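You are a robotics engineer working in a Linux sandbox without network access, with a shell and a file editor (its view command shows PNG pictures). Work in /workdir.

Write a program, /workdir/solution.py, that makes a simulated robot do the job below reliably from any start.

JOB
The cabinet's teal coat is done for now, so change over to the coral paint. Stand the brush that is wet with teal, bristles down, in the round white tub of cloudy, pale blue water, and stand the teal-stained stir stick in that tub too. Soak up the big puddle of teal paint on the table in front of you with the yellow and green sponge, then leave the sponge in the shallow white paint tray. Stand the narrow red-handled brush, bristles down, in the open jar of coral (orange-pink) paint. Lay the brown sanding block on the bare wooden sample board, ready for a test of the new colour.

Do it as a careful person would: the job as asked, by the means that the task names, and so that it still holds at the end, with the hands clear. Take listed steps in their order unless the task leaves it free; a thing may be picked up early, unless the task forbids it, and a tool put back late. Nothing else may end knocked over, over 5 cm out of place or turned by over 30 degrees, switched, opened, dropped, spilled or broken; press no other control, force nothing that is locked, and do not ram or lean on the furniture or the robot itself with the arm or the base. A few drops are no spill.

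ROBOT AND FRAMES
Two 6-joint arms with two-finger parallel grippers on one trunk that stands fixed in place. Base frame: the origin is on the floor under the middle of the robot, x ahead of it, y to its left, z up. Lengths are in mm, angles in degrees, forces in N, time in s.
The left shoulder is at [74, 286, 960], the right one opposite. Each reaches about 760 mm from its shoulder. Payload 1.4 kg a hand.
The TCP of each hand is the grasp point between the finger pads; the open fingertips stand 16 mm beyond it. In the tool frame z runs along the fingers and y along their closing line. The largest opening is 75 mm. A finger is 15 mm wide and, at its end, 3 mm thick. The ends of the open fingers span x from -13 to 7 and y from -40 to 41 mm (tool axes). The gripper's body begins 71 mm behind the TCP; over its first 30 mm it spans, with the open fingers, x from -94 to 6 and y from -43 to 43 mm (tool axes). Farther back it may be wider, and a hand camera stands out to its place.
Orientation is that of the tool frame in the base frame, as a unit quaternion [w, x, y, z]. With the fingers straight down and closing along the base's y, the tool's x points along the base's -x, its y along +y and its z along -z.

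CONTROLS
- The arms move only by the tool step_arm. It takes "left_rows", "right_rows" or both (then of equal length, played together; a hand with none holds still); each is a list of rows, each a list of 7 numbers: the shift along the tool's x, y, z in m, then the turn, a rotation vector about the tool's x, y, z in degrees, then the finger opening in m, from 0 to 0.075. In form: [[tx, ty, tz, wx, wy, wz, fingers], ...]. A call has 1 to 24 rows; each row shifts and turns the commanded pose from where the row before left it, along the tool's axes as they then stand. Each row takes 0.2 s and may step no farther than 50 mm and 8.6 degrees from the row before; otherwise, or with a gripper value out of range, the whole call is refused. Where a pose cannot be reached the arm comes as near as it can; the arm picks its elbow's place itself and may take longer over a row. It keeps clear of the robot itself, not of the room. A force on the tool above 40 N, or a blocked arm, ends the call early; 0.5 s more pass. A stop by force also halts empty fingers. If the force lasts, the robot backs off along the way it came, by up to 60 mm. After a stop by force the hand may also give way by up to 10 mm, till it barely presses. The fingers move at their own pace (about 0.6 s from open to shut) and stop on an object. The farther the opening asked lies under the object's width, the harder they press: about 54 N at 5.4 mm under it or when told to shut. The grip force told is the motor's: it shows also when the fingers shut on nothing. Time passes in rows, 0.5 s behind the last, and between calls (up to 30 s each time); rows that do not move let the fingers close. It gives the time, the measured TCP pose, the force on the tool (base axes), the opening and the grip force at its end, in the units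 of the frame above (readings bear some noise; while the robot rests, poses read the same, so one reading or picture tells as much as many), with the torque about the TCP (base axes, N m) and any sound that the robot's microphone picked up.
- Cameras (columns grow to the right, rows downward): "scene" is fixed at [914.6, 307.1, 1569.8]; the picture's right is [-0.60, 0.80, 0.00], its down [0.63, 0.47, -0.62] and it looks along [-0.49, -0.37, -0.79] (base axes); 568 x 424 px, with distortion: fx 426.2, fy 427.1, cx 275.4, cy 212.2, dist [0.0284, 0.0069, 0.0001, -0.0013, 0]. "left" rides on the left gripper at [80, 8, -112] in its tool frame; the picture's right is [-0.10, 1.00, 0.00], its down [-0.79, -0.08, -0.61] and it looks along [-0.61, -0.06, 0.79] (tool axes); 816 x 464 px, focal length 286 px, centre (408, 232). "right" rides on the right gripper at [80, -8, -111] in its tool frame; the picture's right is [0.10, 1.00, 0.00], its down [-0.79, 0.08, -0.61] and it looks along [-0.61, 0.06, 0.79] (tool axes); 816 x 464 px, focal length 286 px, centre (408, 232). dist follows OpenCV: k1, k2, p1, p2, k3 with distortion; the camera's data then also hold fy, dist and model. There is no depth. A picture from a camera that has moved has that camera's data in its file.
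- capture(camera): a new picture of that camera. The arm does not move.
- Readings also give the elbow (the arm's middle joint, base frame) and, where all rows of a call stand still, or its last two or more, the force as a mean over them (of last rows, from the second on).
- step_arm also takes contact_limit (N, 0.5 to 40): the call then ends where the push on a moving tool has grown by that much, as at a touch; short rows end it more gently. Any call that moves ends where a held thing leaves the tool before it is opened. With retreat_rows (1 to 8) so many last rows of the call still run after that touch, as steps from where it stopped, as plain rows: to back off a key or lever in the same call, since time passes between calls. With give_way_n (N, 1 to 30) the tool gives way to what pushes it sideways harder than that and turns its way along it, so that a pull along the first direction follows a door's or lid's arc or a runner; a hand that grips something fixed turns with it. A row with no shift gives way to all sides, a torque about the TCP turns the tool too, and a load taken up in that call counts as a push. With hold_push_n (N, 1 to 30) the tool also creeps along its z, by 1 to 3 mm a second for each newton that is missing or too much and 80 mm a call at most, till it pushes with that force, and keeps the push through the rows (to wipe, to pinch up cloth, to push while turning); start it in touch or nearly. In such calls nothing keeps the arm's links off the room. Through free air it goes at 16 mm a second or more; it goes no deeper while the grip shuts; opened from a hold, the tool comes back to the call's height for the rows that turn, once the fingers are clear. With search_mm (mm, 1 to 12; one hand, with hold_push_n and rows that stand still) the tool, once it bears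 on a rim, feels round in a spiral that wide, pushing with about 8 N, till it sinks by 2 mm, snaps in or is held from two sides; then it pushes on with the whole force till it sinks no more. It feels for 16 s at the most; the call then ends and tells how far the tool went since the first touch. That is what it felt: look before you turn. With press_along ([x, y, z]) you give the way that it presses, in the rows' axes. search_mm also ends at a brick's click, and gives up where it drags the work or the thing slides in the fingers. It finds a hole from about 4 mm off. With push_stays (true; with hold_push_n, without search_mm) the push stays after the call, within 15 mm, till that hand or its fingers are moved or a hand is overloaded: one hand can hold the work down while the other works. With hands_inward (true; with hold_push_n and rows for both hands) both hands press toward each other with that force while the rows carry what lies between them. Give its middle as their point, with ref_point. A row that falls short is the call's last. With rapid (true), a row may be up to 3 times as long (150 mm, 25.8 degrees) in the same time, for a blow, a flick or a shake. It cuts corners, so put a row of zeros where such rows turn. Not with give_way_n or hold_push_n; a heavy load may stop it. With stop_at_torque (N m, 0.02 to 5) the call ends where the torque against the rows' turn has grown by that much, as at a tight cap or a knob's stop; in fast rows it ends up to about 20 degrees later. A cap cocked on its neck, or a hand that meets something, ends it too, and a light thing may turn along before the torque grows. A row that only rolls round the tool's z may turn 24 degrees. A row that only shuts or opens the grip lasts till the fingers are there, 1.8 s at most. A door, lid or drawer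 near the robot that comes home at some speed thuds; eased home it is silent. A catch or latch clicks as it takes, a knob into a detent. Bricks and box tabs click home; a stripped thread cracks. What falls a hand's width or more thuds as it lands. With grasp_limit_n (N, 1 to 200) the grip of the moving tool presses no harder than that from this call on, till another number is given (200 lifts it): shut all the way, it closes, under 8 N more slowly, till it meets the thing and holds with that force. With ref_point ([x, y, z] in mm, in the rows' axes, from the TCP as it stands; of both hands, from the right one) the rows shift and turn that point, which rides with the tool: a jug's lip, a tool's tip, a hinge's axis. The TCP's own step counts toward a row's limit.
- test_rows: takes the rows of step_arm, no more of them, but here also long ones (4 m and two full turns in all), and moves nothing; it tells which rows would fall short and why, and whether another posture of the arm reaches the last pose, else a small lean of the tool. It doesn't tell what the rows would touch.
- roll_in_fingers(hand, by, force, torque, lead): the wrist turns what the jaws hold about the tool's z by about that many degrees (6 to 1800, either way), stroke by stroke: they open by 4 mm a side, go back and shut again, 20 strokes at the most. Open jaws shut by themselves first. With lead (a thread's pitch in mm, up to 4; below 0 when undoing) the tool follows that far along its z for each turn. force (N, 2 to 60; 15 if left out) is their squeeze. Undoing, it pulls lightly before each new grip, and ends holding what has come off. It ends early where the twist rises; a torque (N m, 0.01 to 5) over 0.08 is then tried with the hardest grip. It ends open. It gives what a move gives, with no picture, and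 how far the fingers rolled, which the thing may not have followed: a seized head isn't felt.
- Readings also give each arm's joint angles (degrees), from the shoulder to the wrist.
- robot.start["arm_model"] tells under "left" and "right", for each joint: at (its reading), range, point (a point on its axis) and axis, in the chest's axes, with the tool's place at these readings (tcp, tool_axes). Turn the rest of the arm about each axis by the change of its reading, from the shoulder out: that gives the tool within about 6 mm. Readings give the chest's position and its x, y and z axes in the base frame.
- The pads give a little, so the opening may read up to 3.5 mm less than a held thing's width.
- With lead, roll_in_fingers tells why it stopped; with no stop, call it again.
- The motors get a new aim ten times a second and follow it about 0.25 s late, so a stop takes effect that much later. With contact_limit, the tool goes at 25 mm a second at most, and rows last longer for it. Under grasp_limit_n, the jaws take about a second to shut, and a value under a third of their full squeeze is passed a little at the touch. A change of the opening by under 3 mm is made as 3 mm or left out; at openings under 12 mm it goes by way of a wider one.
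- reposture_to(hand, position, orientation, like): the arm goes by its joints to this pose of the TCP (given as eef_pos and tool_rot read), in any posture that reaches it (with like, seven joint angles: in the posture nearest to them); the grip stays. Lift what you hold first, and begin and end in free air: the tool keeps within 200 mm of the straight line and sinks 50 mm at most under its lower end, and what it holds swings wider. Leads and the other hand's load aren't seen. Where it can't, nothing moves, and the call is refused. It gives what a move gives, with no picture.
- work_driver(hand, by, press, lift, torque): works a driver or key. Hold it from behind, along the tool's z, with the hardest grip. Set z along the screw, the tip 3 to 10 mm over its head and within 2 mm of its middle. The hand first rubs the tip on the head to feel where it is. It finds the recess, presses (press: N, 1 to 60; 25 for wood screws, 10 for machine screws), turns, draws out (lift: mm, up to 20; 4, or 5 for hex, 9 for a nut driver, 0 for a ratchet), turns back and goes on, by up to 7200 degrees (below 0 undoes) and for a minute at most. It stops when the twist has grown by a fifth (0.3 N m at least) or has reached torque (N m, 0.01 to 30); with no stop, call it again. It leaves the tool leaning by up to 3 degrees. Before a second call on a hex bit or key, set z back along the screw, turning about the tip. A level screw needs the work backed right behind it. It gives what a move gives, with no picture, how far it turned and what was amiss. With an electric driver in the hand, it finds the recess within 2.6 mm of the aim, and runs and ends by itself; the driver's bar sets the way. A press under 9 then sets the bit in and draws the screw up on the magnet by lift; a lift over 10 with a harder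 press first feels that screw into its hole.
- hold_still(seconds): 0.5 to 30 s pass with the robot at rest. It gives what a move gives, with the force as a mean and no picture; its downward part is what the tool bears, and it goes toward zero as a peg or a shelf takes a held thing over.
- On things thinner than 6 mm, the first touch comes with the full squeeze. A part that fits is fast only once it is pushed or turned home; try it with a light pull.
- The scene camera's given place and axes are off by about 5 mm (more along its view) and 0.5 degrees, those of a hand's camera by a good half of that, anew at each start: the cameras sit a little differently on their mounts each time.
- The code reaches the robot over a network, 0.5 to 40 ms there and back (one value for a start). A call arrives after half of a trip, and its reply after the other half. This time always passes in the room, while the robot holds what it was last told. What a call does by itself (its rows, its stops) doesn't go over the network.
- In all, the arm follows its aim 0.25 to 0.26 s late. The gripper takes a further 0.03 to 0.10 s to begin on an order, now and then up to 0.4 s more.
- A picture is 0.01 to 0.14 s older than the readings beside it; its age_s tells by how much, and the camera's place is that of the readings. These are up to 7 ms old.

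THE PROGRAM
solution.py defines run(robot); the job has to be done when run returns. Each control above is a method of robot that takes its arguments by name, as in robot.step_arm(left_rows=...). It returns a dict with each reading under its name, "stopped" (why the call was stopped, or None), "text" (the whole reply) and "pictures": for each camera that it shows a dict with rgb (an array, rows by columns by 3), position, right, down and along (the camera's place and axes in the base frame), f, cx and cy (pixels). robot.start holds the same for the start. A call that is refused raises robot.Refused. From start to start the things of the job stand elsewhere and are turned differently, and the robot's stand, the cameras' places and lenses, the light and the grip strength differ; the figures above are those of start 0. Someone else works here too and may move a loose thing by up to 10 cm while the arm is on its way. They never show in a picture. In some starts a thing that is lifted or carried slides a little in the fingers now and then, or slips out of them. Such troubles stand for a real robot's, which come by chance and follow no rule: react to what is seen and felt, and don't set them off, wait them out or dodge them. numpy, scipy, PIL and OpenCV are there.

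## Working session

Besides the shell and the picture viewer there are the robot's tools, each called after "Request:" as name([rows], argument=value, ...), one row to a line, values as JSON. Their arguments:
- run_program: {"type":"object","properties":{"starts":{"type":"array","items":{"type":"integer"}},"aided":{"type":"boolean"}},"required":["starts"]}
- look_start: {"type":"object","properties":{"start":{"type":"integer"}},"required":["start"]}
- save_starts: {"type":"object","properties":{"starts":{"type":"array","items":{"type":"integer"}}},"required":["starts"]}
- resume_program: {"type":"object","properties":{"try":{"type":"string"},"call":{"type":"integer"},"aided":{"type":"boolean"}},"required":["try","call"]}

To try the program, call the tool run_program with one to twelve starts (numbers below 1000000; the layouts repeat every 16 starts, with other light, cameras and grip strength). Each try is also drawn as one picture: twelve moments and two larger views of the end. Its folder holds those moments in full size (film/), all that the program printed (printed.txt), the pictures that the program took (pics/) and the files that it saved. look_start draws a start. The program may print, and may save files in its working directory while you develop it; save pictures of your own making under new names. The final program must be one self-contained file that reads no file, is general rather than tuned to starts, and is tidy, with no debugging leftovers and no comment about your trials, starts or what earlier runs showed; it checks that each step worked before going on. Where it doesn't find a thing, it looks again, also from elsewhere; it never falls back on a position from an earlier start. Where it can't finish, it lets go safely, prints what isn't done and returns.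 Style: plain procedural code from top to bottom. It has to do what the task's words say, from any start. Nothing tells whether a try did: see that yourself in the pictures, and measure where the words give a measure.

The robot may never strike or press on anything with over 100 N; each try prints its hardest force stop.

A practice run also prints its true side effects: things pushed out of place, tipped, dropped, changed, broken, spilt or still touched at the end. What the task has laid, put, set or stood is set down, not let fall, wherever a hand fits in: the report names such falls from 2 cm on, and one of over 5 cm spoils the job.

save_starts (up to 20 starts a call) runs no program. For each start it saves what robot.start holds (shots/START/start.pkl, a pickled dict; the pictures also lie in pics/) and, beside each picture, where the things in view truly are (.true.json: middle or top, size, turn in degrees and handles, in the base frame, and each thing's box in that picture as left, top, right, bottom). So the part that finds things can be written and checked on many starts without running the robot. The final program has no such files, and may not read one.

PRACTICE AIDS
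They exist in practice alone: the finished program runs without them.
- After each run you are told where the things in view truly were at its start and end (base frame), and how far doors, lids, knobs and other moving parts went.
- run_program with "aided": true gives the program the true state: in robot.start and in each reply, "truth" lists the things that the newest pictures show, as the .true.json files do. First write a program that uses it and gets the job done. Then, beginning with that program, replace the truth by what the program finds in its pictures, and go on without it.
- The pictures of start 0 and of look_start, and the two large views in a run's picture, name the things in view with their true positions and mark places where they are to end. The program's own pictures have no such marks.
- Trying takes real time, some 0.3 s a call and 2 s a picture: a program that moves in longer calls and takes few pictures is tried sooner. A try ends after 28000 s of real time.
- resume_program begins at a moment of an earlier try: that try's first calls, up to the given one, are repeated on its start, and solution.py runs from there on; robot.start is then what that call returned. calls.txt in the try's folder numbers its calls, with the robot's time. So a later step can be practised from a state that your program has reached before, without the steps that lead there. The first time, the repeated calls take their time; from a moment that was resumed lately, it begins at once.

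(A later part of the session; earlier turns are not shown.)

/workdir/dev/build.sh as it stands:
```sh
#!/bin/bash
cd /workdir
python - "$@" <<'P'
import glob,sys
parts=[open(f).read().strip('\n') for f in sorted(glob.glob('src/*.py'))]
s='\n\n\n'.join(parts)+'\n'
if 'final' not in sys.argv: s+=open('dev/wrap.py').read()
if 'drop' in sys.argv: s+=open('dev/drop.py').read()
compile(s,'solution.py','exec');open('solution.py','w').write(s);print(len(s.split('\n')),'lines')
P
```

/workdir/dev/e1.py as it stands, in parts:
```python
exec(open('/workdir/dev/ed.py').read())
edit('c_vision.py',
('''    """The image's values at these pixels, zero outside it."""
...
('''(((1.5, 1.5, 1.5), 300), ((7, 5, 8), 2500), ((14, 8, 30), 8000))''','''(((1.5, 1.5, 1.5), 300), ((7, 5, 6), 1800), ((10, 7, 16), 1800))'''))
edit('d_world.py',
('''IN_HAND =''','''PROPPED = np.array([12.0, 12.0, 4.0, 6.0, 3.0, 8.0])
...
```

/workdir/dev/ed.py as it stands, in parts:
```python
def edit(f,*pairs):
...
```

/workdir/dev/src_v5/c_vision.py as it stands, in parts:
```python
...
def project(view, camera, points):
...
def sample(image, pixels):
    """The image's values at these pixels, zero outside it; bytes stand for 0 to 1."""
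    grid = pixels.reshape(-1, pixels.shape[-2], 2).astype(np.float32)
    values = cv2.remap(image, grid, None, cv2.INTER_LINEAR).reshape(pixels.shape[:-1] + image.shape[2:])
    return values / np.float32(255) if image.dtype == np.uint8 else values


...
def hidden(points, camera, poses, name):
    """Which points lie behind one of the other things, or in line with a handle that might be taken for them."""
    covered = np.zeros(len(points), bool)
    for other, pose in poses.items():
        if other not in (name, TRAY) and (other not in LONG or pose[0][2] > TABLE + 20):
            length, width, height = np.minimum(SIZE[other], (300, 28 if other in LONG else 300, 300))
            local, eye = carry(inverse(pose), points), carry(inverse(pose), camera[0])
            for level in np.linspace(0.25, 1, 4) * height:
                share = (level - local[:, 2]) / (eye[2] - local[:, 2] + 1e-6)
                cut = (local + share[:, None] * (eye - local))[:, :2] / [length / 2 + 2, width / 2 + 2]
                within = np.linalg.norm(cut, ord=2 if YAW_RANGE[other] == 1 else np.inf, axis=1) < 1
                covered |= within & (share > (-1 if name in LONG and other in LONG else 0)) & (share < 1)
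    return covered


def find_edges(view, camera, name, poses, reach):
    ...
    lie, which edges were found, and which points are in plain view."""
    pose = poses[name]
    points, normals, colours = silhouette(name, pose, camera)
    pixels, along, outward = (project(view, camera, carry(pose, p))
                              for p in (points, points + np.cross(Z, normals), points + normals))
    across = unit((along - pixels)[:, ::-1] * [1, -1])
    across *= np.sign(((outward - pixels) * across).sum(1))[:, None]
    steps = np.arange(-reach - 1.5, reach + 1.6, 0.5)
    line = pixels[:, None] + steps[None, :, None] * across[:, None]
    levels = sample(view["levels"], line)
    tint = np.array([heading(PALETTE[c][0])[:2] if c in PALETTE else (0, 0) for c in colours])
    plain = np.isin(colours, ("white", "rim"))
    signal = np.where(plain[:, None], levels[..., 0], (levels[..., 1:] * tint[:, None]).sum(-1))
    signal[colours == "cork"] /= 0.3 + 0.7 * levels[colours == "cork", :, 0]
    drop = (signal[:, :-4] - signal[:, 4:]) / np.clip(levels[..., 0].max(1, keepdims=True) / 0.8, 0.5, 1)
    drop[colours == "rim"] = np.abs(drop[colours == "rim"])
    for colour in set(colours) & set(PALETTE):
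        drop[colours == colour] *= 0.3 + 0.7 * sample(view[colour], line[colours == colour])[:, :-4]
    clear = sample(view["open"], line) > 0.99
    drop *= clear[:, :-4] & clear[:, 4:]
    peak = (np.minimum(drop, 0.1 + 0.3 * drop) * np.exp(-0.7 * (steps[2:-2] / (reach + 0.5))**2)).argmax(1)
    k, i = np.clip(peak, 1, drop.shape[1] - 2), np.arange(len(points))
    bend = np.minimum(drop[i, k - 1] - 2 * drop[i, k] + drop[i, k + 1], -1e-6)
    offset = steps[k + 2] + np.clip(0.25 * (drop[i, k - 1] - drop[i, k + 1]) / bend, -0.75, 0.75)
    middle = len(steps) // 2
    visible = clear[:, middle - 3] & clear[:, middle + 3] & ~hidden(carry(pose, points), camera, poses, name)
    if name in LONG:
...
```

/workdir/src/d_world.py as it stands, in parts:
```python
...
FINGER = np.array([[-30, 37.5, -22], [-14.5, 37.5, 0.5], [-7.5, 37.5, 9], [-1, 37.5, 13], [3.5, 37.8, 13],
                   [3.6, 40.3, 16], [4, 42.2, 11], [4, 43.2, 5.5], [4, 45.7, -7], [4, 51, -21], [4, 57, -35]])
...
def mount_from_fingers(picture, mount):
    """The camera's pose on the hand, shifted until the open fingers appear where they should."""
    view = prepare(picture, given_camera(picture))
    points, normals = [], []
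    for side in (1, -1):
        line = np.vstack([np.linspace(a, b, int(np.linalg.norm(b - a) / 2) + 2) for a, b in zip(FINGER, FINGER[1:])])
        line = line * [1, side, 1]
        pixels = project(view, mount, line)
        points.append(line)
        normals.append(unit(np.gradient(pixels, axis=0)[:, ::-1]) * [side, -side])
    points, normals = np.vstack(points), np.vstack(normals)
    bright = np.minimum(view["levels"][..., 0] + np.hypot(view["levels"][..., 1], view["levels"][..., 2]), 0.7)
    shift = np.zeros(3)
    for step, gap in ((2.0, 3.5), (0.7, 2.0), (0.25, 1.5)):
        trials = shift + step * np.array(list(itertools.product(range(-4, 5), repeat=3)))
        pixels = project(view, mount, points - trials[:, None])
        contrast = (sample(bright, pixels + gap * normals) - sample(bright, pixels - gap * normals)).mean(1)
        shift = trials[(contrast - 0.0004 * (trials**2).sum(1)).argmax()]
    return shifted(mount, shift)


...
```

```bash
cd /workdir; cat src/e_plan.py src/f_motion.py; cat dev/ed.py
```

```text
# ---------------------------------------------------------------- clearance

# balls (x, y, z, radius) that fill the hand; a finger's y counts from its inner face
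FINGER_BALLS = np.array([[1, 1.5, 13.5, 2.5], [-6, 2, 7, 3], [1, 3, 3, 3.5], [-14, 4, -4, 4.5], [0, 4, -9, 5],
                         [-24, 6, -20, 6.5], [-2, 6, -22, 7], [-38, 8, -38, 9], [-4, 9, -38, 10],
                         [-82, 8, -62, 9], [-58, 8, -58, 10], [-30, 8, -58, 10], [3, 8, -58, 12], [4, 21, -55, 9]])
BODY_BALLS = np.array([[-76, -25, -89, 21], [-76, 25, -89, 21], [-12, -25, -89, 21], [-12, 25, -89, 21],
                       [-44, 0, -120, 45], [-44, 0, -178, 45], [10, 0, -125, 20], [45, 0, -125, 20],
                       [88, -6, -120, 23], [88, 6, -120, 23]])
TIPS, BODY = np.r_[0:4, 14:18], slice(2 * len(FINGER_BALLS), None)
MAP_X, MAP_Y = np.arange(150, 950, 5.0), np.arange(-650, 650, 5.0)


def arm_balls(hand, q, opening):
    """Balls that fill the fingers, the hand and the arm, in the base frame."""
    points, R = arm_links(hand, q)
    finger = FINGER_BALLS + [0, opening / 2, 0, 0]
    local = np.vstack([finger, finger * [1, -1, 1, 1], BODY_BALLS])
    motor = points[3] + turn(Z, q[0]) @ turn(Y, q[1:4].sum()) @ [-5, 0, 62]
    arm = np.vstack([np.linspace(points[0], points[1], 5)[2:], np.linspace(points[1], points[2], 6)[1:], motor])
    return np.vstack([np.c_[carry((points[4], R), local[:, :3]), local[:, 3]], np.c_[arm, np.full(len(arm), 45)]])


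def thing_balls(name, pose):
    """Balls along a long thing, or round the edges of a squat one."""
    length, width, height = SIZE[name]
    radius = min(height / 2, 6)
    if name in LONG:
        along = np.linspace(radius - length / 2, length / 2 - radius, 14)
        aside = np.where(along > 0, width, min(width, 24)) / 2 - radius
        local = np.vstack([np.c_[along, side * aside, np.full(14, height / 2)] for side in (1, -1)])
    else:
        local = np.array(list(itertools.product(np.linspace(6 - length / 2, length / 2 - 6, 5),
                                                np.linspace(6 - width / 2, width / 2 - 6, 4), (6, height - 6))))
    return np.c_[carry(pose, local), np.full(len(local), radius)]


def swept(balls, shifts):
    """The balls along a way that goes through these shifts and ends where they are."""
    stops = np.vstack([shifts, np.zeros(3)])
    stops = np.vstack([stops, (stops[1:] + stops[:-1]) / 2])
    return (balls + np.c_[stops, np.zeros(len(stops))][:, None]).reshape(-1, 4)


def gap(balls, poses):
    """The least distance of the balls from the things and from the robot's trunk."""
    points, radii = balls[:, :3], balls[:, 3]
    trunk = np.hypot(np.maximum(points[:, 0] - 125, 0), np.maximum(points[:, 2] - 960, 0))
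    return (np.min([trunk] + [distance_to(name, pose, points) for name, pose in poses.items()], 0) - radii).min()


def table_gap(balls):
    return (balls[:, 2] - balls[:, 3]).min() - TABLE


def clutter_gap(world, balls):
    """The least distance of the balls from whatever else is on the table."""
    pixels = (balls[None, :, :2] - [MAP_X[0], MAP_Y[0]]) / 5
    aside = sample(world["clutter"], np.clip(pixels, 0, [len(MAP_X) - 1, len(MAP_Y) - 1]))[0]
    return (np.hypot(aside, np.maximum(balls[:, 2] - TABLE - 55, 0)) - balls[:, 3]).min()


def obstacles(world, *besides):
    return {name: pose_of(world, name) for name, where in world["where"].items()
            if name not in besides and where not in SIDE}


def joint_cost(world, hand, tool):
    """Grows as the pose nears the joints' limits; infinite beyond them."""
    q = joints_for(hand, tool)
    q = q - joint_errors(hand, q, world["mean"])
    margins = np.minimum(q - JOINT_LOW, JOINT_HIGH - q)
    return 3 * np.exp(-margins / [5, 5, 8, 5, 5, 5]).sum() if margins.min() > 1 else np.inf


def room_cost(world, hand, tool, opening, poses, shifts):
    """Grows as the arm, coming by way of these shifts, nears anything or a pose that has failed; infinite at touch."""
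    balls = arm_balls(hand, joints_for(hand, tool), opening)
    body = swept(balls[BODY], shifts)
    fine = min(gap(swept(balls, shifts), poses), table_gap(np.delete(balls, TIPS, 0)) + 4)
    wide = min(gap(body, poses), table_gap(body))
    if fine < 0.5 or wide < 4:
        return np.inf
    failed = sum(np.exp(-(np.linalg.norm((snag[0] - tool[0])[:2]) / 35)**2 - (apart(snag, tool)[1] / 15)**2)
                 for snag in world["snags"])
    crowded = 5 * np.exp(-fine / 4) + 5 * np.exp(-wide / 10) + 2 * np.exp(-max(clutter_gap(world, body), 0) / 10)
    return crowded + 2 * failed


def cheapest(options, further_cost):
    """The cheapest of the options (cost so far, item), as (cost, item); further costs are worked out as needed."""
    best = (np.inf, None)
    for cost, item in sorted(options, key=lambda option: option[0]):
        if cost >= best[0]:
            break
        best = min(best, (cost + further_cost(item), item), key=lambda option: option[0])
    return best


# ---------------------------------------------------------------- grasps and goals

GRIP_WIDTH = {WET: 25, STICK: 18, NARROW: 16, SPONGE: 60, BLOCK: 62}
LEAST_WIDTH = {WET: 7, STICK: 8, NARROW: 5, SPONGE: 32, BLOCK: 38}
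SQUEEZE = {WET: 200, STICK: 200, NARROW: 200, SPONGE: 8, BLOCK: 200}
# costs, and places of the tip on the vessel's floor from the far wall (-1) to the wall that it leans to (1):
# brushes slide until they lean right across, and the stick goes in beside the brush
FOOTINGS = {WET: ((0, -1), (1.2, -0.5), (3, 0)), STICK: ((0, 0.75), (0.3, 0.55)), NARROW: ((0, -1), (2.5, -0.6))}


def tool_turn(facing, pitch):
    return turn(Z, facing) @ turn(Y, pitch) @ TOOL_AXES


def release_opening(name):
    return min(GRIP_WIDTH[name] + 24.0, 75.0)


def grasps(name):
    """Ways to hold a thing, as (cost, pose of the tool in the thing's frame)."""
    if name in LONG:
        usual = {WET: -50, STICK: -55, NARROW: -35}[name]
        ways = [(abs(pitch - 95) / 25 + (facing == 0) + abs(shift) / 15, facing, pitch, 0, usual + shift)
                for facing in (180, 0) for pitch in (50, 62, 75, 90, 102, 112) for shift in (0, 15, -15, -28, 32)]
    else:
        ends = (0, 12, 24, -12) if name == SPONGE else (0, 18, 34, -18)
        ways = [(abs(pitch - 90) / 45 + abs(end) / 30 + abs(roll) / 4, facing, pitch, roll, -end * heading(facing)[0])
                for facing in (0, 180) for pitch in (105, 90, 75, 62, 52, 46, 41) for end in ends
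                for roll in (0, 9, -9, 16, -16)]
    found = []
    for cost, facing, pitch, roll, along in ways:
        R = turn(X, roll) @ tool_turn(facing, pitch)
        tip = (FINGER_BALLS[:4, :3] @ R[2] - FINGER_BALLS[:4, 3]).min() - GRIP_WIDTH[name] / 2 * abs(R[2, 1])
        height = max({SPONGE: 7, BLOCK: 4}.get(name, 0) - abs(roll) / 4, 0) - tip
        found.append((cost, (np.array([along, (height - SIZE[name][2] / 2) * R[2, 1] / -R[1, 1], height]), R)))
    return found


def squared(grasp):
    """The grasp once the fingers have turned the thing square to their faces."""
    closing = grasp[1][:, 1] * np.sign(grasp[1][1, 1])
    return grasp[0] * [1, 0, 1], Rotation.align_vectors([Y], [closing])[0].as_matrix() @ grasp[1]


def carrying_height(name, grasp):
    """How far above its place a thing is carried; a squat one that is held by one end needs room to swing down."""
    return 105 if name not in LONG and abs(grasp[0][0]) > 15 else 55


def way_into(world, name, goal, vessel):
    """Shifts from the goal to where a long thing waits above the vessel, and to where its tip is at the rim."""
    out = (tip_of(name, goal) - pose_of(world, vessel)[0]) * [1, 1, 0]
    entry = out * (0.15 if name == STICK else -1) + (SIZE[vessel][2] - 6) * Z
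    return np.array([entry + 30 * Z, entry])


def approach(world, name, grasp, goal, target):
    """Shifts from the goal to where the thing waits above it, and to where it is just short of touching."""
    return way_into(world, name, goal, target) if target in ROUND else np.outer([carrying_height(name, grasp), 20], Z)


def crowding(world, name, goal):
    """How much a standing thing's handle will be in the arms' way during the later steps."""
    later = list(STEPS)[list(STEPS).index(name) + 1:]
    places = [pose_of(world, other)[0] for other in {*later, *map(STEPS.get, later)} - {STEPS[name]}
              if other in world["where"]]
    if SPONGE in later and len(world["puddle"]):
        places.append(world["puddle"].mean(0))
    end, cost = carry(goal, -SIZE[name][0] / 2 * X), 0.0
    for place in places:
        lane = place + np.outer((0, 70, 140), unit(arm_base("left" if place[1] > 0 else "right") - place))
        cost += 4 * np.exp(-np.linalg.norm((lane - end)[:, :2], axis=1).min() / 50)
    return cost


def stand_goals(world, name, vessel):
    """Poses of a long thing on the vessel's floor, leaning to its rim, as (cost, pose)."""
    (floor_radius, rim_radius, floor), middle = VESSEL[vessel], pose_of(world, vessel)[0]
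    _, width, height = SIZE[name]
    others, found = obstacles(world, name, vessel), []
    for (cost, footing), toward in itertools.product(FOOTINGS[name], range(0, 360, 15)):
        for spin in range(0, 180, 30):
            across, along = np.abs(turn(Z, spin)[:2, :2]) @ [width / 2, height / 2]
            out = footing * (np.sqrt(floor_radius**2 - across**2) - 0.8 * along - 3)
            way = np.array([SIZE[vessel][2] - floor - 0.5 * along, rim_radius - 3 - out])
            lean = bearing(way) - np.degrees(np.arcsin(min(along, 12) / np.linalg.norm(way)))
            tip = middle + out * heading(toward) + (floor + along * np.sin(np.radians(lean))) * Z
            goal = leaning(name, tip, (toward, lean, spin))
            if spin == 0:
                in_the_way = crowding(world, name, goal)
            room = gap(swept(thing_balls(name, goal), way_into(world, name, goal, vessel)), others)
            total = cost + in_the_way + 0.8 * np.sin(np.radians(spin)) + 6 * np.exp(-room / 4)
            if room > 0:
                found += [(total, goal), (total, leaning(name, tip, (toward, lean, spin + 180)))]
    return found


def lay_goals(world, name, support):
    """Poses of a squat thing flat on the support and within its edges, as (cost, pose)."""
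    base, (length, width, _) = pose_of(world, support), SIZE[name]
    room = np.array(SIZE[support][:2]) / 2 - (14 if support == TRAY else 0)
    found = []
    for yaw, x, y in itertools.product(range(0, 360, 10), (-30, -15, 0, 15, 30), (-10, 0, 10)):
        R = turn(Z, yaw)
        over = (np.abs([x, y]) + np.abs(R[:2, :2]) @ [length / 2, width / 2] - room).max()
        if over < (0 if support == TRAY else 18):
            cost = np.hypot(x, y) / 40 + np.exp(over / 10)
            found.append((cost, chain(base, (np.array([x, y, SUPPORT[support]]), R))))
    return found


def goals_for(world, name):
    return (stand_goals if name in LONG else lay_goals)(world, name, STEPS[name])


def best_goal(world, hand, name, grasp, goals, target):
    """The goal that is easiest to reach with this grasp, as (cost, pose of the thing)."""
    poses = obstacles(world, name)

    def further_cost(goal):
        tool = chain(goal, grasp)
        cost = joint_cost(world, hand, tool)
        if cost < np.inf:
            shifts = approach(world, name, grasp, goal, target)
            cost += 0.3 * joint_cost(world, hand, shifted(tool, shifts[0]))
        return cost if cost == np.inf else cost + room_cost(world, hand, tool, release_opening(name), poses, shifts)

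    return cheapest(goals, further_cost)


def best_entry(world, hand, name, tool, poses):
    """The best opening with which to come down round a thing, as (cost, opening)."""
    cost = joint_cost(world, hand, tool)
    if cost < np.inf:
        cost += 0.3 * joint_cost(world, hand, shifted(tool, 70 * Z))
    spare = ((0, 26), (0.7, 18), (1.8, 12)) if name in LONG else ((0, 15),)
    options = [(cost + extra, min(GRIP_WIDTH[name] + more, 75.0)) for extra, more in spare]
    return cheapest(options, lambda opening: room_cost(world, hand, tool, opening, poses, np.outer([90, 30], Z)))


def best_way(world, name, goals, target, besides=()):
    """The best hand and grasp to take a thing from where it lies to one of the goals, as (cost, (hand, grasp))."""
    pose, poses = pose_of(world, name), obstacles(world, name, *besides)
    least = min((cost for cost, _ in goals), default=np.inf)
    options = [(least + cost + best_entry(world, hand, name, chain(pose, grasp), poses)[0], (hand, grasp))
               for hand in SIDE for cost, grasp in grasps(name)]
    return cheapest(options, lambda way: best_goal(world, way[0], name, squared(way[1]), goals, target)[0] - least)


def spare_goals(world, name):
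    """Free places on the table, as (cost, pose); the cost tells how hard the thing's own step is from there."""
    goals = goals_for(world, name) if STEPS[name] in world["where"] else []
    ways = [(cost + min(best_goal(world, hand, name, grasp, goals, STEPS[name])[0], 20), hand, grasp)
            for hand in SIDE for cost, grasp in grasps(name) if cost < 0.85]
    poses, (low, high), here, found = obstacles(world, name), world["area"], pose_of(world, name)[0], []
    for place in itertools.product(np.arange(low[0] + 20, 620, 30), np.arange(low[1], high[1], 40), range(0, 360, 30)):
        goal = lying(place)
        balls = thing_balls(name, goal)
        paint = np.linalg.norm(world["puddle"][::9, None, :2] - balls[:, :2], axis=2).min(initial=999)
        room = min(gap(balls, poses), clutter_gap(world, balls), paint)
        if room > 22 and (balls[:, :2] > low - [15, 60]).all():
            onward = min(cost + min(joint_cost(world, hand, chain(goal, grasp)), 20) for cost, hand, grasp in ways)
            found.append((onward + 6 * np.exp(-room / 20) + np.linalg.norm(goal[0] - here) / 300, goal))
    return sorted(found, key=lambda option: option[0])[:150]


def plan(world, name):
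    """What to move next for this thing's step, as (thing, target, goals, (hand, grasp)).

    That is the thing itself to its target, or else a neighbour out of the way or the thing to a handier place."""
    goals = goals_for(world, name)
    cost, way = best_way(world, name, goals, STEPS[name])
    options = [(cost, (name, STEPS[name], goals, way))]
    if cost > 7:
        balls = thing_balls(name, pose_of(world, name))
        for other, pose in obstacles(world, name).items():
            if other in STEPS and world["where"][other] == TOP and gap(balls, {other: pose}) < 45:
                freed = best_way(world, name, goals, STEPS[name], [other])[0] + 2
                if freed < cost:
                    places = spare_goals(world, other)
                    effort, way = best_way(world, other, places, TOP)
                    options.append((freed + max(effort - 10, 0), (other, TOP, places, way)))
    if min(cost for cost, _ in options) > 9:
        places = spare_goals(world, name)
        effort, way = best_way(world, name, places, TOP)
        options.append((effort + 2, (name, TOP, places, way)))
    return cheapest(options, lambda _: 0)[1]
# ---------------------------------------------------------------- moving

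# how far each joint trails its command while it turns
FRICTION = np.array([0.2, 0.7, 0.55, 0.42, 0.4, 0.3])


class Setback(Exception):
    """Something didn't go as planned, and the step has to be taken up anew."""


def play(world, hand, poses, **options):
    """Commands the poses, as the arm reads them."""
    arm, rows = world[hand], []
    for pose in poses:
        start, count = arm["aim"], int(max(apart(arm["aim"], pose) / (49, 8.4))) + 1
        for k in range(count):
            step = between(start, pose, (k + 1) / count)
            shift, R = chain(inverse(arm["aim"]), step)
            rows.append(np.r_[shift / 1000, turn_vector(R), arm["grip"] / 1000].tolist())
            arm["aim"] = step
    for first in range(0, len(rows), 24):
        reply = world["reply"] = world["robot"].step_arm(**{hand + "_rows": rows[first:first + 24]}, **options)
        name, trouble = held_by(world, hand), reply["stopped"]
        if name and (reply[hand + "_opening"] < LEAST_WIDTH[name] or "left the tool" in (trouble or "")):
            forget(world, name)
            trouble = f"the {name} slipped out of the fingers"
        if trouble or "out of reach" in reply["text"]:
            arm["aim"], arm["lead"] = read_pose(reply, hand), np.zeros(6)
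            raise Setback(trouble or "a pose was out of reach")


def command_for(world, hand, q):
    wanted = q - joint_errors(hand, q, world["mean"]) + world[hand]["lead"]
    return forward(hand, np.clip(wanted, JOINT_LOW + 0.8, JOINT_HIGH - 0.8))


def follow(world, hand, path, rest):
    """Goes through these true joint angles, leading each joint by its friction, and rests for some rows."""
    arm, q, poses = world[hand], true_joints(world, hand), []
    keep = np.exp(-np.abs(path[-1] - q).max() / 40)
    fade(world, (hand, "play"), keep, np.sqrt(1 - keep**2) * np.array(PARTS[hand, "play"]))
    for before, after in zip([q, *path], path):
        arm["lead"] = np.clip(arm["lead"] + 4 * (after - before), -FRICTION, FRICTION)
        poses.append(command_for(world, hand, after))
    play(world, hand, poses + poses[-1:] * rest)


def within_limits(world, hand, tool):
    errors = joint_errors(hand, joints_for(hand, tool), world["mean"])
    return np.clip(joints_for(hand, tool, JOINT_LOW[2] + errors[2]), JOINT_LOW + errors, JOINT_HIGH + errors)


def eased(count):
    """Shares of a way that begin and end gently."""
    return (1 - np.cos(np.linspace(0, np.pi, count + 1)[1:])) / 2


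def line(world, hand, *stops, step=12.0):
    """Moves the tool straight to each of these poses in turn."""
    path = []
    for start, end in zip([true_tool(world, hand), *stops], stops):
        bend = np.abs(within_limits(world, hand, end) - within_limits(world, hand, start)).max()
        count = int(max(*apart(start, end) / (step, 4), bend / 2.5)) + 2
        path += [within_limits(world, hand, between(start, end, share)) for share in eased(count)]
    follow(world, hand, path, 2)


def settle(world, hand, tool, tries=3):
    """Corrects the command until the tool rests at the pose. Gives the distance that is left."""
    arm, q = world[hand], within_limits(world, hand, tool)
    for _ in range(tries):
        if (apart(true_tool(world, hand), tool) < (1.5, 0.8)).all():
            break
        error = q - true_joints(world, hand)
        lead = np.where(arm["lead"] * error > 0, arm["lead"] + 0.8 * error,
                        np.clip(arm["lead"] + 3 * error, -FRICTION, FRICTION))
        arm["lead"] = np.clip(lead, -FRICTION - 1.2, FRICTION + 1.2)
        play(world, hand, [command_for(world, hand, q)] * 2)
    return apart(true_tool(world, hand), tool)[0]


def set_grip(world, hand, opening, **options):
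    world[hand]["grip"] = opening
    play(world, hand, [world[hand]["aim"]] * 2, **options)
    return world["reply"][hand + "_opening"]


def joint_path(hand, stops):
    """Rows of joint angles from the first of the stops through the others; it slows down where each call ends."""
    rows = [max(*apart(forward(hand, a), forward(hand, b)) / (26, 5), np.abs(b - a).max() / 5) + 1e-3
            for a, b in zip(stops, stops[1:])]
    way = np.r_[0, np.cumsum(rows)]
    calls = int(way[-1] / 22) + 1
    shares = np.concatenate([(k + eased(24 if k < calls - 1 else int(way[-1] / calls) + 2)) / calls
                             for k in range(calls)])
    return np.array([np.interp(shares * way[-1], way, joint) for joint in np.transpose(stops)]).T


def travel(world, hand, tool):
    """Goes to the pose by the way that keeps best clear of everything, and a load over the table."""
    name, poses = held_by(world, hand), obstacles(world)
    start, opening = true_tool(world, hand), max(world["reply"][hand + "_opening"], world[hand]["grip"])
    other = other_hand(hand)
    neighbour = arm_balls(other, true_joints(world, other), 75)[BODY]

    def risk(path):
        gaps = []
        for q in path[1:-1]:
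            balls = arm_balls(hand, q, opening)
            if name:
                load = chain(forward(hand, q), anchored(world, name))
                balls = np.vstack([balls, thing_balls(name, load)])
                gaps.append(50 + 0.3 * (load[0][:2] - world["area"][0] + [0, 60]).min())
            spans = np.linalg.norm(balls[:, None, :3] - neighbour[:, :3], axis=2) - balls[:, 3:] - neighbour[:, 3]
            gaps.append(min(gap(balls, poses), table_gap(balls), spans.min() - 20, clutter_gap(world, balls) + 15))
        return 12 * np.exp(-np.clip(gaps, -60, None) / 12).sum()

    def raised(pose, up, back):
        return within_limits(world, hand, shifted(pose, up * Z + back * unit((arm_base(hand) - pose[0]) * [1, 1, 0])))

    detours = [(0, 0), (60, 0), (130, 0), (200, 0), (60, 110), (180, 110)]
    here, there = true_joints(world, hand), within_limits(world, hand, tool)
    paths = [joint_path(hand, [here, raised(start, *first), raised(tool, *last), there])
             for first in detours for last in detours]
    follow(world, hand, list(cheapest([(0.1 * len(path), path) for path in paths], risk)[1]), 4)
    if apart(true_tool(world, hand), forward(hand, there))[0] > 20:
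        raise Setback(f"the {hand} hand was held up on its way")


def parking_place(hand):
    return np.array([230.0, 470.0 * SIDE[hand], 1000.0]), tool_turn(30 * SIDE[hand], 80)


def park(world, hand):
    """Takes an empty hand out of the way, to where its camera overlooks the table."""
    tool = parking_place(hand)
    if not held_by(world, hand) and apart(true_tool(world, hand), tool)[0] > 40:
        travel(world, hand, tool)
    if not held_by(world, hand) and world[hand]["grip"] < 75:
        set_grip(world, hand, 75.0)


def overlook(world, hand, point):
    """Takes the hand to where its camera sees the point beside the fingers, from a new side."""
    here, poses, options = true_tool(world, hand), obstacles(world), []
    for facing, pitch, aside in itertools.product(range(0, 360, 20), (95, 75, 55), (115, -115)):
        R = tool_turn(facing, pitch)
        tool = point - R @ [20, aside, 170], R
        if (tool[0][:2] > world["area"][0] - [0, 60]).all() or not held_by(world, hand):
            cost = apart(here, tool)[1] / 60 + 6 * (apart(here, tool)[0] < 80) + joint_cost(world, hand, tool)
            options.append((cost + 6 * hidden(point[None], chain(tool, world[hand]["mount"]), poses, None)[0], tool))

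    def further_cost(tool):
        hanging = np.array([[*tool[0], 55.0]])
        return room_cost(world, hand, tool, 75, poses, [0 * Z]) + 6 * np.exp(-gap(hanging, poses) / 15)

    tool = cheapest(options, further_cost)[1]
    if tool:
        travel(world, hand, tool)


def withdraw(world):
    """After a setback, lifts the hands clear and sets the arms' commands to where the arms are."""
    robot = world["robot"]
    for hand in SIDE:
        tool = true_tool(world, hand)
        if apart(tool, parking_place(hand))[0] < 40:
            continue
        world["snags"].append(tool)
        try:
            if not held_by(world, hand) and world[hand]["grip"] == 0:
                set_grip(world, hand, min(world["reply"][hand + "_opening"] + 20, 75.0))
            line(world, hand, shifted(tool, np.clip(TABLE + 260 - tool[0][2], 0, 90) * Z))
            position, R = read_pose(world["reply"], hand)
            world["reply"] = robot.reposture_to(
                hand=hand, position=position.tolist(), like=list(world["reply"][hand + "_joint angles"]),
                orientation=np.roll(Rotation.from_matrix(R).as_quat(), 1).tolist())
            world[hand].update(aim=(position, R), lead=np.zeros(6))
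        except (Setback, robot.Refused) as reason:
            print(f"the {hand} hand didn't get clear: {reason}")
def edit(f,*pairs):
    s=open('/workdir/src/'+f).read()
    for a,b in pairs:
        if isinstance(a,tuple):
            i=s.index(a[0]);j=s.index(a[1],i) if a[1] else len(s);s=s[:i]+b+s[j:]
        else:
            assert a in s,(f,a);s=s.replace(a,b)
    open('/workdir/src/'+f,'w').write(s)
```

```bash
cd /workdir; export OMP_NUM_THREADS=1; cp -r src dev/src_v6; python - <<'P'
exec(open('dev/ed.py').read())
edit('c_vision.py',
 ("    covered = np.zeros(len(points), bool)","    behind = np.zeros(len(points), bool)"),
 ("                covered |= within","                behind |= within"),
 ("    return covered\n","    return behind\n"),
 ("    line = pixels[:, None] + steps","    probes = pixels[:, None] + steps"),
 ('sample(view["levels"], line)','sample(view["levels"], probes)'),
 ("sample(view[colour], line[colours == colour])","sample(view[colour], probes[colours == colour])"),
 ('sample(view["open"], line)','sample(view["open"], probes)'))
edit('d_world.py',
 ("""        line = np.vstack([np.linspace(a, b, int(np.linalg.norm(b - a) / 2) + 2) for a, b in zip(FINGER, FINGER[1:])])
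        line = line * [1, side, 1]
        pixels = project(view, mount, line)
        points.append(line)
""","""        edge = np.vstack([np.linspace(a, b, int(np.linalg.norm(b - a) / 2) + 2) for a, b in zip(FINGER, FINGER[1:])])
        edge = edge * [1, side, 1]
        pixels = project(view, mount, edge)
        points.append(edge)
"""),
 ("for step, gap in ((2.0, 3.5)","for step, aside in ((2.0, 3.5)"),
 ("pixels + gap * normals) - sample(bright, pixels - gap * normals)","pixels + aside * normals) - sample(bright, pixels - aside * normals)"))
P
dev/build.sh final; python dev/lint.py; grep -n "truth\|open(" solution.py
```

```text
1785 lines
unused top ['run']
outline_samples shadows {'name'}
middle_of shadows {'name'}
tip_of shadows {'name'}
leaning shadows {'name'}
distance_to shadows {'name'}
layers shadows {'name'}
template shadows {'name'}
lying_suspects shadows {'name'}
likeliest shadows {'name', 'part'}
silhouette shadows {'name'}
hidden shadows {'name'}
find_edges shadows {'name'}
agreement shadows {'name'}
fit shadows {'name', 'part'}
fit_alone shadows {'name', 'deviations'}
face_points shadows {'name'}
track shadows {'deviations'}
fade shadows {'deviations', 'part'}
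looseness shadows {'name'}
note shadows {'name'}
forget shadows {'name'}
held_by shadows {'name'}
slots_of shadows {'part'}
anchored shadows {'name'}
pose_of shadows {'name'}
all_poses shadows {'name'}
rough_alignment shadows {'name'}
overlap shadows {'name'}
best_suspect shadows {'name', 'deviations'}
propped shadows {'name'}
support_under shadows {'name'}
search shadows {'name'}
standing_trials shadows {'name'}
search_standing shadows {'name'}
note_hold shadows {'name'}
follow_hold shadows {'name'}
search_hanging shadows {'name', 'end'}
look shadows {'name'}
thing_balls shadows {'name'}
gap shadows {'name'}
obstacles shadows {'name'}
release_opening shadows {'name'}
grasps shadows {'name', 'end'}
carrying_height shadows {'name'}
way_into shadows {'name'}
approach shadows {'name'}
crowding shadows {'name', 'end'}
stand_goals shadows {'name'}
lay_goals shadows {'name'}
goals_for shadows {'name'}
best_goal shadows {'name'}
best_entry shadows {'name'}
best_way shadows {'name'}
spare_goals shadows {'name'}
plan shadows {'name'}
play shadows {'name'}
line undefined {'step'}
line shadows {'end'}
travel shadows {'name'}
unknown shadows {'name'}
covered shadows {'name'}
locate shadows {'name'}
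find shadows {'name'}
take shadows {'name'}
put shadows {'name'}
in_place shadows {'name'}
set_aside shadows {'name'}
advance shadows {'name'}
let_go shadows {'name'}
check_result shadows {'name'}
run shadows {'name'}
[]
```

Request:
run_program(starts=[208,209,210,211,212,213,214,215], aided=false)

```text
start 208: the program ran to its end; ended at 399 s after 228 calls; force stops 0; side effects: none; picture: runs/021_start208/film.png
truly, at the start (base frame, mm): wet paint brush middle [330.0, -281.0, 727.0], turned -84.0 degrees; brush water tub middle [549.0, -131.0, 770.0], turned 1.0 degrees; used stir stick middle [430.0, -330.0, 722.0], turned -90.0 degrees; wax sponge middle [512.0, -274.0, 736.0]; white paint tray middle [620.0, -290.0, 730.0], turned -90.0 degrees; sanding block middle [427.0, 129.0, 735.0], turned 79.0 degrees; bare sample board middle [669.0, 210.0, 727.0], turned -68.0 degrees; narrow paint brush middle [357.0, 166.0, 725.0], turned -89.0 degrees; coral paint jar middle [406.0, -32.0, 754.0], turned -94.0 degrees; open wax tin middle [625.0, -455.0, 735.0], turned -90.0 degrees
truly, at the end (base frame, mm): wet paint brush middle [583.0, -109.0, 815.0], turned -146.0 degrees; brush water tub middle [549.0, -131.0, 770.0], turned 1.0 degrees; used stir stick middle [586.0, -161.0, 813.0], turned 139.0 degrees; wax sponge middle [621.0, -290.0, 740.0]; white paint tray middle [620.0, -290.0, 730.0], turned -90.0 degrees; sanding block middle [673.0, 210.0, 749.0], turned 142.0 degrees; bare sample board middle [669.0, 210.0, 727.0], turned -68.0 degrees; narrow paint brush middle [403.0, -80.0, 811.0], turned 87.0 degrees; coral paint jar middle [406.0, -32.0, 754.0], turned -94.0 degrees; coral paint jar lid middle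 [400.0, 700.0, 727.0], turned -90.0 degrees
truly, parts that move: hair dryer switch slides from 0 (shut) to 26 (open) mm: -0 at the start, -0 to -0 on the way, -0 at the end; mirror door turns from 0 (shut) to 120 (open) degrees: 0 at the start, 0 to 0 on the way, 0 at the end

start 209: the program ran to its end; ended at 424 s after 243 calls; force stops 0; side effects: none; picture: runs/021_start209/film.png
truly, at the start (base frame, mm): wet paint brush middle [400.0, -238.0, 727.0], turned -90.0 degrees; brush water tub middle [653.0, -48.0, 770.0], turned 176.0 degrees; used stir stick middle [480.0, -280.0, 722.0], turned -90.0 degrees; wax sponge middle [540.0, -230.0, 736.0]; white paint tray middle [668.0, -255.0, 730.0], turned 89.0 degrees; sanding block middle [499.0, 249.0, 735.0], turned -90.0 degrees; bare sample board middle [676.0, 150.0, 727.0], turned 178.0 degrees; narrow paint brush middle [428.0, 311.0, 725.0], turned -97.0 degrees; coral paint jar middle [495.0, 65.0, 754.0], turned -30.0 degrees
truly, at the end (base frame, mm): wet paint brush middle [695.0, -64.0, 820.0], turned 159.0 degrees; brush water tub middle [653.0, -48.0, 770.0], turned 176.0 degrees; used stir stick middle [653.0, -94.0, 811.0], turned 81.0 degrees; wax sponge middle [672.0, -255.0, 740.0]; white paint tray middle [668.0, -255.0, 730.0], turned 89.0 degrees; sanding block middle [677.0, 150.0, 749.0], turned -2.0 degrees; bare sample board middle [676.0, 150.0, 727.0], turned 178.0 degrees; narrow paint brush middle [508.0, 19.0, 810.0], turned 106.0 degrees; coral paint jar middle [495.0, 65.0, 754.0], turned -30.0 degrees; open wax tin middle [675.0, -405.0, 735.0], turned -90.0 degrees; hair dryer middle [918.0, -83.0, 743.0], turned 92.0 degrees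; flat screwdriver middle [870.0, -260.0, 735.0], turned -5.0 degrees; cream paint jar lid middle [870.0, 90.0, 804.0], turned -80.0 degrees; coral paint jar lid middle [450.0, 750.0, 727.0], turned -90.0 degrees
truly, parts that move: hair dryer switch slides from 0 (shut) to 26 (open) mm: -0 at the start, -0 to -0 on the way, -0 at the end

start 210: the program ran to its end; ended at 448 s after 257 calls; force stops 0; side effects: none; picture: runs/021_start210/film.png
truly, at the start (base frame, mm): wet paint brush middle [450.0, -238.0, 727.0], turned -90.0 degrees; brush water tub middle [680.0, -22.0, 770.0], turned 70.0 degrees; used stir stick middle [511.0, -337.0, 722.0], turned 81.0 degrees; wax sponge middle [594.0, -224.0, 736.0]; white paint tray middle [731.0, -267.0, 730.0], turned -86.0 degrees; sanding block middle [559.0, 344.0, 735.0], turned -102.0 degrees; bare sample board middle [770.0, 189.0, 727.0], turned 108.0 degrees; narrow paint brush middle [509.0, 155.0, 725.0], turned 174.0 degrees; coral paint jar middle [515.0, 24.0, 754.0], turned -129.0 degrees
truly, at the end (base frame, mm): wet paint brush middle [717.0, -46.0, 821.0], turned 148.0 degrees; brush water tub middle [680.0, -22.0, 770.0], turned 70.0 degrees; used stir stick middle [660.0, -62.0, 810.0], turned 45.0 degrees; wax sponge middle [732.0, -266.0, 740.0]; white paint tray middle [733.0, -267.0, 730.0], turned -86.0 degrees; sanding block middle [760.0, 220.0, 749.0], turned 178.0 degrees; bare sample board middle [770.0, 189.0, 727.0], turned 108.0 degrees; narrow paint brush middle [524.0, -23.0, 810.0], turned 100.0 degrees; coral paint jar middle [515.0, 24.0, 754.0], turned -129.0 degrees
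truly, parts that move: hair dryer switch slides from 0 (shut) to 26 (open) mm: -0 at the start, -0 to -0 on the way, -0 at the end

start 211: the program ran to its end; ended at 429 s after 250 calls; force stops 0; side effects: none; picture: runs/021_start211/film.png
truly, at the start (base frame, mm): wet paint brush middle [400.0, -238.0, 727.0], turned -90.0 degrees; brush water tub middle [645.0, -77.0, 770.0], turned -88.0 degrees; used stir stick middle [468.0, -278.0, 722.0], turned 84.0 degrees; wax sponge middle [530.0, -232.0, 736.0]; white paint tray middle [670.0, -240.0, 730.0], turned -90.0 degrees; sanding block middle [469.0, 227.0, 735.0], turned 92.0 degrees; bare sample board middle [631.0, 260.0, 727.0], turned 177.0 degrees; narrow paint brush middle [400.0, 259.0, 725.0], turned -84.0 degrees; coral paint jar middle [666.0, 94.0, 754.0], turned -61.0 degrees
truly, at the end (base frame, mm): wet paint brush middle [686.0, -96.0, 820.0], turned 155.0 degrees; brush water tub middle [645.0, -77.0, 770.0], turned -88.0 degrees; used stir stick middle [629.0, -119.0, 811.0], turned 52.0 degrees; wax sponge middle [674.0, -239.0, 740.0]; white paint tray middle [671.0, -240.0, 730.0], turned -90.0 degrees; sanding block middle [632.0, 262.0, 749.0], turned 178.0 degrees; bare sample board middle [631.0, 260.0, 727.0], turned 177.0 degrees; narrow paint brush middle [663.0, 47.0, 811.0], turned 87.0 degrees; coral paint jar middle [666.0, 94.0, 754.0], turned -61.0 degrees; coral paint jar lid middle [450.0, 750.0, 727.0], turned -90.0 degrees
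truly, parts that move: hair dryer switch slides from 0 (shut) to 26 (open) mm: -0 at the start, -0 to -0 on the way, -0 at the end
Setback: the red brush slipped out of the fingers

start 212: the program ran to its end; ended at 365 s after 218 calls; force stops 0; side effects: none; picture: runs/021_start212/film.png
truly, at the start (base frame, mm): wet paint brush middle [400.0, -188.0, 727.0], turned -90.0 degrees; brush water tub middle [688.0, 48.0, 770.0], turned -134.0 degrees; used stir stick middle [480.0, -230.0, 722.0], turned -90.0 degrees; wax sponge middle [536.0, -188.0, 736.0]; white paint tray middle [678.0, -175.0, 730.0], turned 90.0 degrees; sanding block middle [517.0, 263.0, 735.0], turned -94.0 degrees; bare sample board middle [690.0, 315.0, 727.0], turned -24.0 degrees; narrow paint brush middle [416.0, 209.0, 725.0], turned -93.0 degrees; coral paint jar middle [535.0, 92.0, 754.0], turned 78.0 degrees
truly, at the end (base frame, mm): wet paint brush middle [712.0, 10.0, 824.0], turned 120.0 degrees; brush water tub middle [688.0, 48.0, 770.0], turned -134.0 degrees; used stir stick middle [667.0, 7.0, 811.0], turned 56.0 degrees; wax sponge middle [679.0, -175.0, 740.0]; white paint tray middle [678.0, -175.0, 730.0], turned 90.0 degrees; sanding block middle [692.0, 317.0, 749.0], turned -13.0 degrees; bare sample board middle [690.0, 315.0, 727.0], turned -23.0 degrees; narrow paint brush middle [557.0, 51.0, 810.0], turned 119.0 degrees; coral paint jar middle [535.0, 92.0, 754.0], turned 78.0 degrees
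truly, parts that move: hair dryer switch slides from 0 (shut) to 26 (open) mm: -0 at the start, -0 to -0 on the way, -0 at the end; mirror door turns from 0 (shut) to 120 (open) degrees: 0 at the start, 0 to 0 on the way, 0 at the end

start 213: the program ran to its end; ended at 529 s after 324 calls; force stops 0; side effects: none; picture: runs/021_start213/film.png
truly, at the start (base frame, mm): wet paint brush middle [450.0, -238.0, 727.0], turned -90.0 degrees; brush water tub middle [660.0, -100.0, 770.0], turned -90.0 degrees; used stir stick middle [521.0, -309.0, 722.0], turned -104.0 degrees; wax sponge middle [611.0, -307.0, 736.0]; white paint tray middle [734.0, -263.0, 730.0], turned 94.0 degrees; sanding block middle [547.0, 149.0, 735.0], turned 0.0 degrees; bare sample board middle [760.0, 204.0, 727.0], turned 0.0 degrees; narrow paint brush middle [419.0, 173.0, 725.0], turned -105.0 degrees; coral paint jar middle [669.0, 24.0, 754.0], turned -177.0 degrees
truly, at the end (base frame, mm): wet paint brush middle [704.0, -117.0, 822.0], turned 158.0 degrees; brush water tub middle [660.0, -100.0, 770.0], turned -90.0 degrees; used stir stick middle [639.0, -141.0, 824.0], turned 61.0 degrees; wax sponge middle [733.0, -263.0, 740.0]; white paint tray middle [729.0, -263.0, 730.0], turned 94.0 degrees; sanding block middle [731.0, 216.0, 749.0], turned 0.0 degrees; bare sample board middle [760.0, 204.0, 727.0], turned 0.0 degrees; narrow paint brush middle [674.0, -22.0, 811.0], turned 96.0 degrees; coral paint jar middle [669.0, 24.0, 754.0], turned -177.0 degrees
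truly, parts that move: hair dryer switch slides from 0 (shut) to 26 (open) mm: -0 at the start, -0 to -0 on the way, -0 at the end
Setback: the teal brush needs another grasp

start 214: the program ran to its end; ended at 363 s after 219 calls; force stops 0; side effects: none; picture: runs/021_start214/film.png
truly, at the start (base frame, mm): wet paint brush middle [397.0, -176.0, 727.0], turned -87.0 degrees; brush water tub middle [685.0, -37.0, 770.0], turned -102.0 degrees; used stir stick middle [456.0, -331.0, 722.0], turned -85.0 degrees; wax sponge middle [538.0, -199.0, 736.0]; white paint tray middle [670.0, -190.0, 730.0], turned -90.0 degrees; sanding block middle [489.0, 298.0, 735.0], turned -65.0 degrees; bare sample board middle [670.0, 324.0, 727.0], turned 38.0 degrees; narrow paint brush middle [411.0, 349.0, 725.0], turned -89.0 degrees; coral paint jar middle [486.0, 84.0, 754.0], turned 160.0 degrees
truly, at the end (base frame, mm): wet paint brush middle [681.0, 8.0, 820.0], turned -86.0 degrees; brush water tub middle [685.0, -37.0, 770.0], turned -102.0 degrees; used stir stick middle [640.0, -35.0, 812.0], turned 10.0 degrees; wax sponge middle [674.0, -188.0, 740.0]; white paint tray middle [670.0, -190.0, 730.0], turned -90.0 degrees; sanding block middle [673.0, 324.0, 749.0], turned 28.0 degrees; bare sample board middle [670.0, 324.0, 727.0], turned 38.0 degrees; narrow paint brush middle [519.0, 57.0, 809.0], turned 143.0 degrees; coral paint jar middle [482.0, 85.0, 754.0], turned 159.0 degrees
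truly, parts that move: hair dryer switch slides from 0 (shut) to 26 (open) mm: -0 at the start, -0 to -0 on the way, -0 at the end; mirror door turns from 0 (shut) to 120 (open) degrees: 0 at the start, 0 to 0 on the way, 0 at the end
Setback: the coral jar has moved

start 215: the program ran to its end; ended at 359 s after 212 calls; force stops 0; side effects: none; picture: runs/021_start215/film.png
truly, at the start (base frame, mm): wet paint brush middle [382.0, -255.0, 727.0], turned -72.0 degrees; brush water tub middle [640.0, -91.0, 770.0], turned 168.0 degrees; used stir stick middle [470.0, -422.0, 722.0], turned 12.0 degrees; wax sponge middle [520.0, -273.0, 736.0]; white paint tray middle [670.0, -240.0, 730.0], turned -90.0 degrees; sanding block middle [490.0, 137.0, 735.0], turned -79.0 degrees; bare sample board middle [667.0, 283.0, 727.0], turned -26.0 degrees; narrow paint brush middle [432.0, 256.0, 725.0], turned -169.0 degrees; coral paint jar middle [734.0, 54.0, 754.0], turned -42.0 degrees
truly, at the end (base frame, mm): wet paint brush middle [679.0, -102.0, 816.0], turned 164.0 degrees; brush water tub middle [640.0, -91.0, 770.0], turned 168.0 degrees; used stir stick middle [635.0, -138.0, 813.0], turned 81.0 degrees; wax sponge middle [675.0, -254.0, 740.0]; white paint tray middle [672.0, -240.0, 730.0], turned -90.0 degrees; sanding block middle [670.0, 284.0, 749.0], turned -26.0 degrees; bare sample board middle [667.0, 283.0, 727.0], turned -26.0 degrees; narrow paint brush middle [727.0, 6.0, 812.0], turned 82.0 degrees; coral paint jar middle [734.0, 54.0, 754.0], turned -42.0 degrees; coral paint jar lid middle [450.0, 750.0, 727.0], turned -90.0 degrees
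truly, parts that move: hair dryer switch slides from 0 (shut) to 26 (open) mm: -0 at the start, -0 to -0 on the way, -0 at the end; mirror door turns from 0 (shut) to 120 (open) degrees: 0 at the start, 0 to 0 on the way, 0 at the end
```

```bash
cd /workdir; ls runs/021_start214 runs/021_start214/film; ls runs/021_start214/pics | tail -5; for s in 211 213 214; do echo == $s; cat runs/021_start$s/printed.txt; done; cat dev/t_left.py; head -c 1500 runs/021_start214/calls.txt
```

```text
runs/021_start214:
calls.txt
film
film.png
pics
printed.txt
solution.py

runs/021_start214/film:
00_0s.png
01_35s.png
02_73s.png
03_100s.png
04_144s.png
05_204s.png
06_252s.png
07_281s.png
08_301s.png
09_342s.png
10_361s.png
11_363s.png
240_scene.png
241_scene.json
241_scene.png
242_scene.json
242_scene.png
== 211
Setback: the red brush slipped out of the fingers
== 213
Setback: the teal brush needs another grasp
== 214
Setback: the coral jar has moved
exec(open('/workdir/dev/lib.py').read())
rows=[]
for run in sys.argv[1:]:
    st,calls,looks=load(run)
    tiles=[]
    # first look from right camera after parking, and the hand look in paint_left, last right look
    L=[l for l in looks if l['src']=='right' and not l['start']]
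    txt=open(f'/workdir/runs/{run}/log.txt').read()
    import re
    n=int(re.findall(r'#(\d+) t\d+ paint_left',txt)[-1])
    pick=[L[0],[l for l in looks if l['n']<=n and l['src']!='scene'][-1],L[-1]]
    pud=pick[1]['before']['puddle'].mean(0)
    for l in pick:
        w=dict(l['before']);w.update(l['after']);w['reply']=l['reply']
        pic=calls[l['n']-1][2]['pictures'][l['src']]
        cam=camera_pose(w,l['src'],w['mean']);view=prepare(pic,cam)
        g=table_grid(pud[0]+np.arange(100,-100,-.7),pud[1]+np.arange(140,-140,-.7)).transpose(1,0,2)
        tiles.append(cv2.remap(pic['rgb'],project(view,cam,g).astype(np.float32),None,cv2.INTER_CUBIC))
    rows.append(np.hstack(tiles))
cv2.imwrite('/workdir/dev/v.png',np.vstack(rows)[:,:,::-1])
1 10.3 s step_arm
2 10.3 s capture
3 10.8 s capture
4 11.4 s capture
5 12.1 s capture
6 12.6 s capture
7 19.1 s step_arm
8 19.1 s capture
9 22.0 s step_arm
10 22.1 s capture
11 23.8 s step_arm
12 24.7 s step_arm
13 26.9 s step_arm
14 27.8 s step_arm
15 28.8 s step_arm
16 30.1 s step_arm
17 31.6 s hold_still
18 31.7 s capture
19 34.7 s step_arm
20 34.7 s capture
21 35.4 s capture
22 42.4 s step_arm
23 43.6 s step_arm
24 43.6 s capture
25 44.4 s capture
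26 46.8 s step_arm
27 47.8 s step_arm
28 48.7 s step_arm
29 48.7 s capture
30 49.5 s capture
31 52.9 s step_arm
32 53.8 s step_arm
33 54.7 s step_arm
34 56.3 s step_arm
35 57.4 s step_arm
36 60.4 s step_arm
37 60.4 s capture
38 60.9 s capture
39 67.5 s step_arm
40 72.0 s step_arm
41 73.2 s step_arm
42 73.2 s capture
43 73.6 s capture
44 74.4 s capture
45 74.8 s capture
46 81.2 s step_arm
47 85.4 s step_arm
48 85.4 s capture
49 88.1 s step_arm
50 88.2 s capture
51 89.8 s step_arm
52 91.6 s step_arm
53 92.5 s step_arm
54 93.5 s step_arm
55 94.6 s step_arm
56 96.2 s hold_still
57 96.2 s capture
58 99.3 s step_arm
59 99.3 s capture
60 100.0 s capture
61 107.1 s step_arm
62 112.4 s step_arm
63 112.4 s capture
64 113.0 s capture
65 115.3 s step_arm
66 116.2 s step_arm
67 117.2 s step_arm
68 117.2 s capture
69 117.8 s capture
70 121.1 s step_arm
71 122.0 s step_arm
72 123.0 s step_arm
73 124.5 s step_arm
74 125.7 s step_arm
75 128.0 s step_arm
76 128.1 s capture
77 128.4 s capture
78 135.4 s step_arm
79 140.7 s step_arm
80 141.7 s step
```

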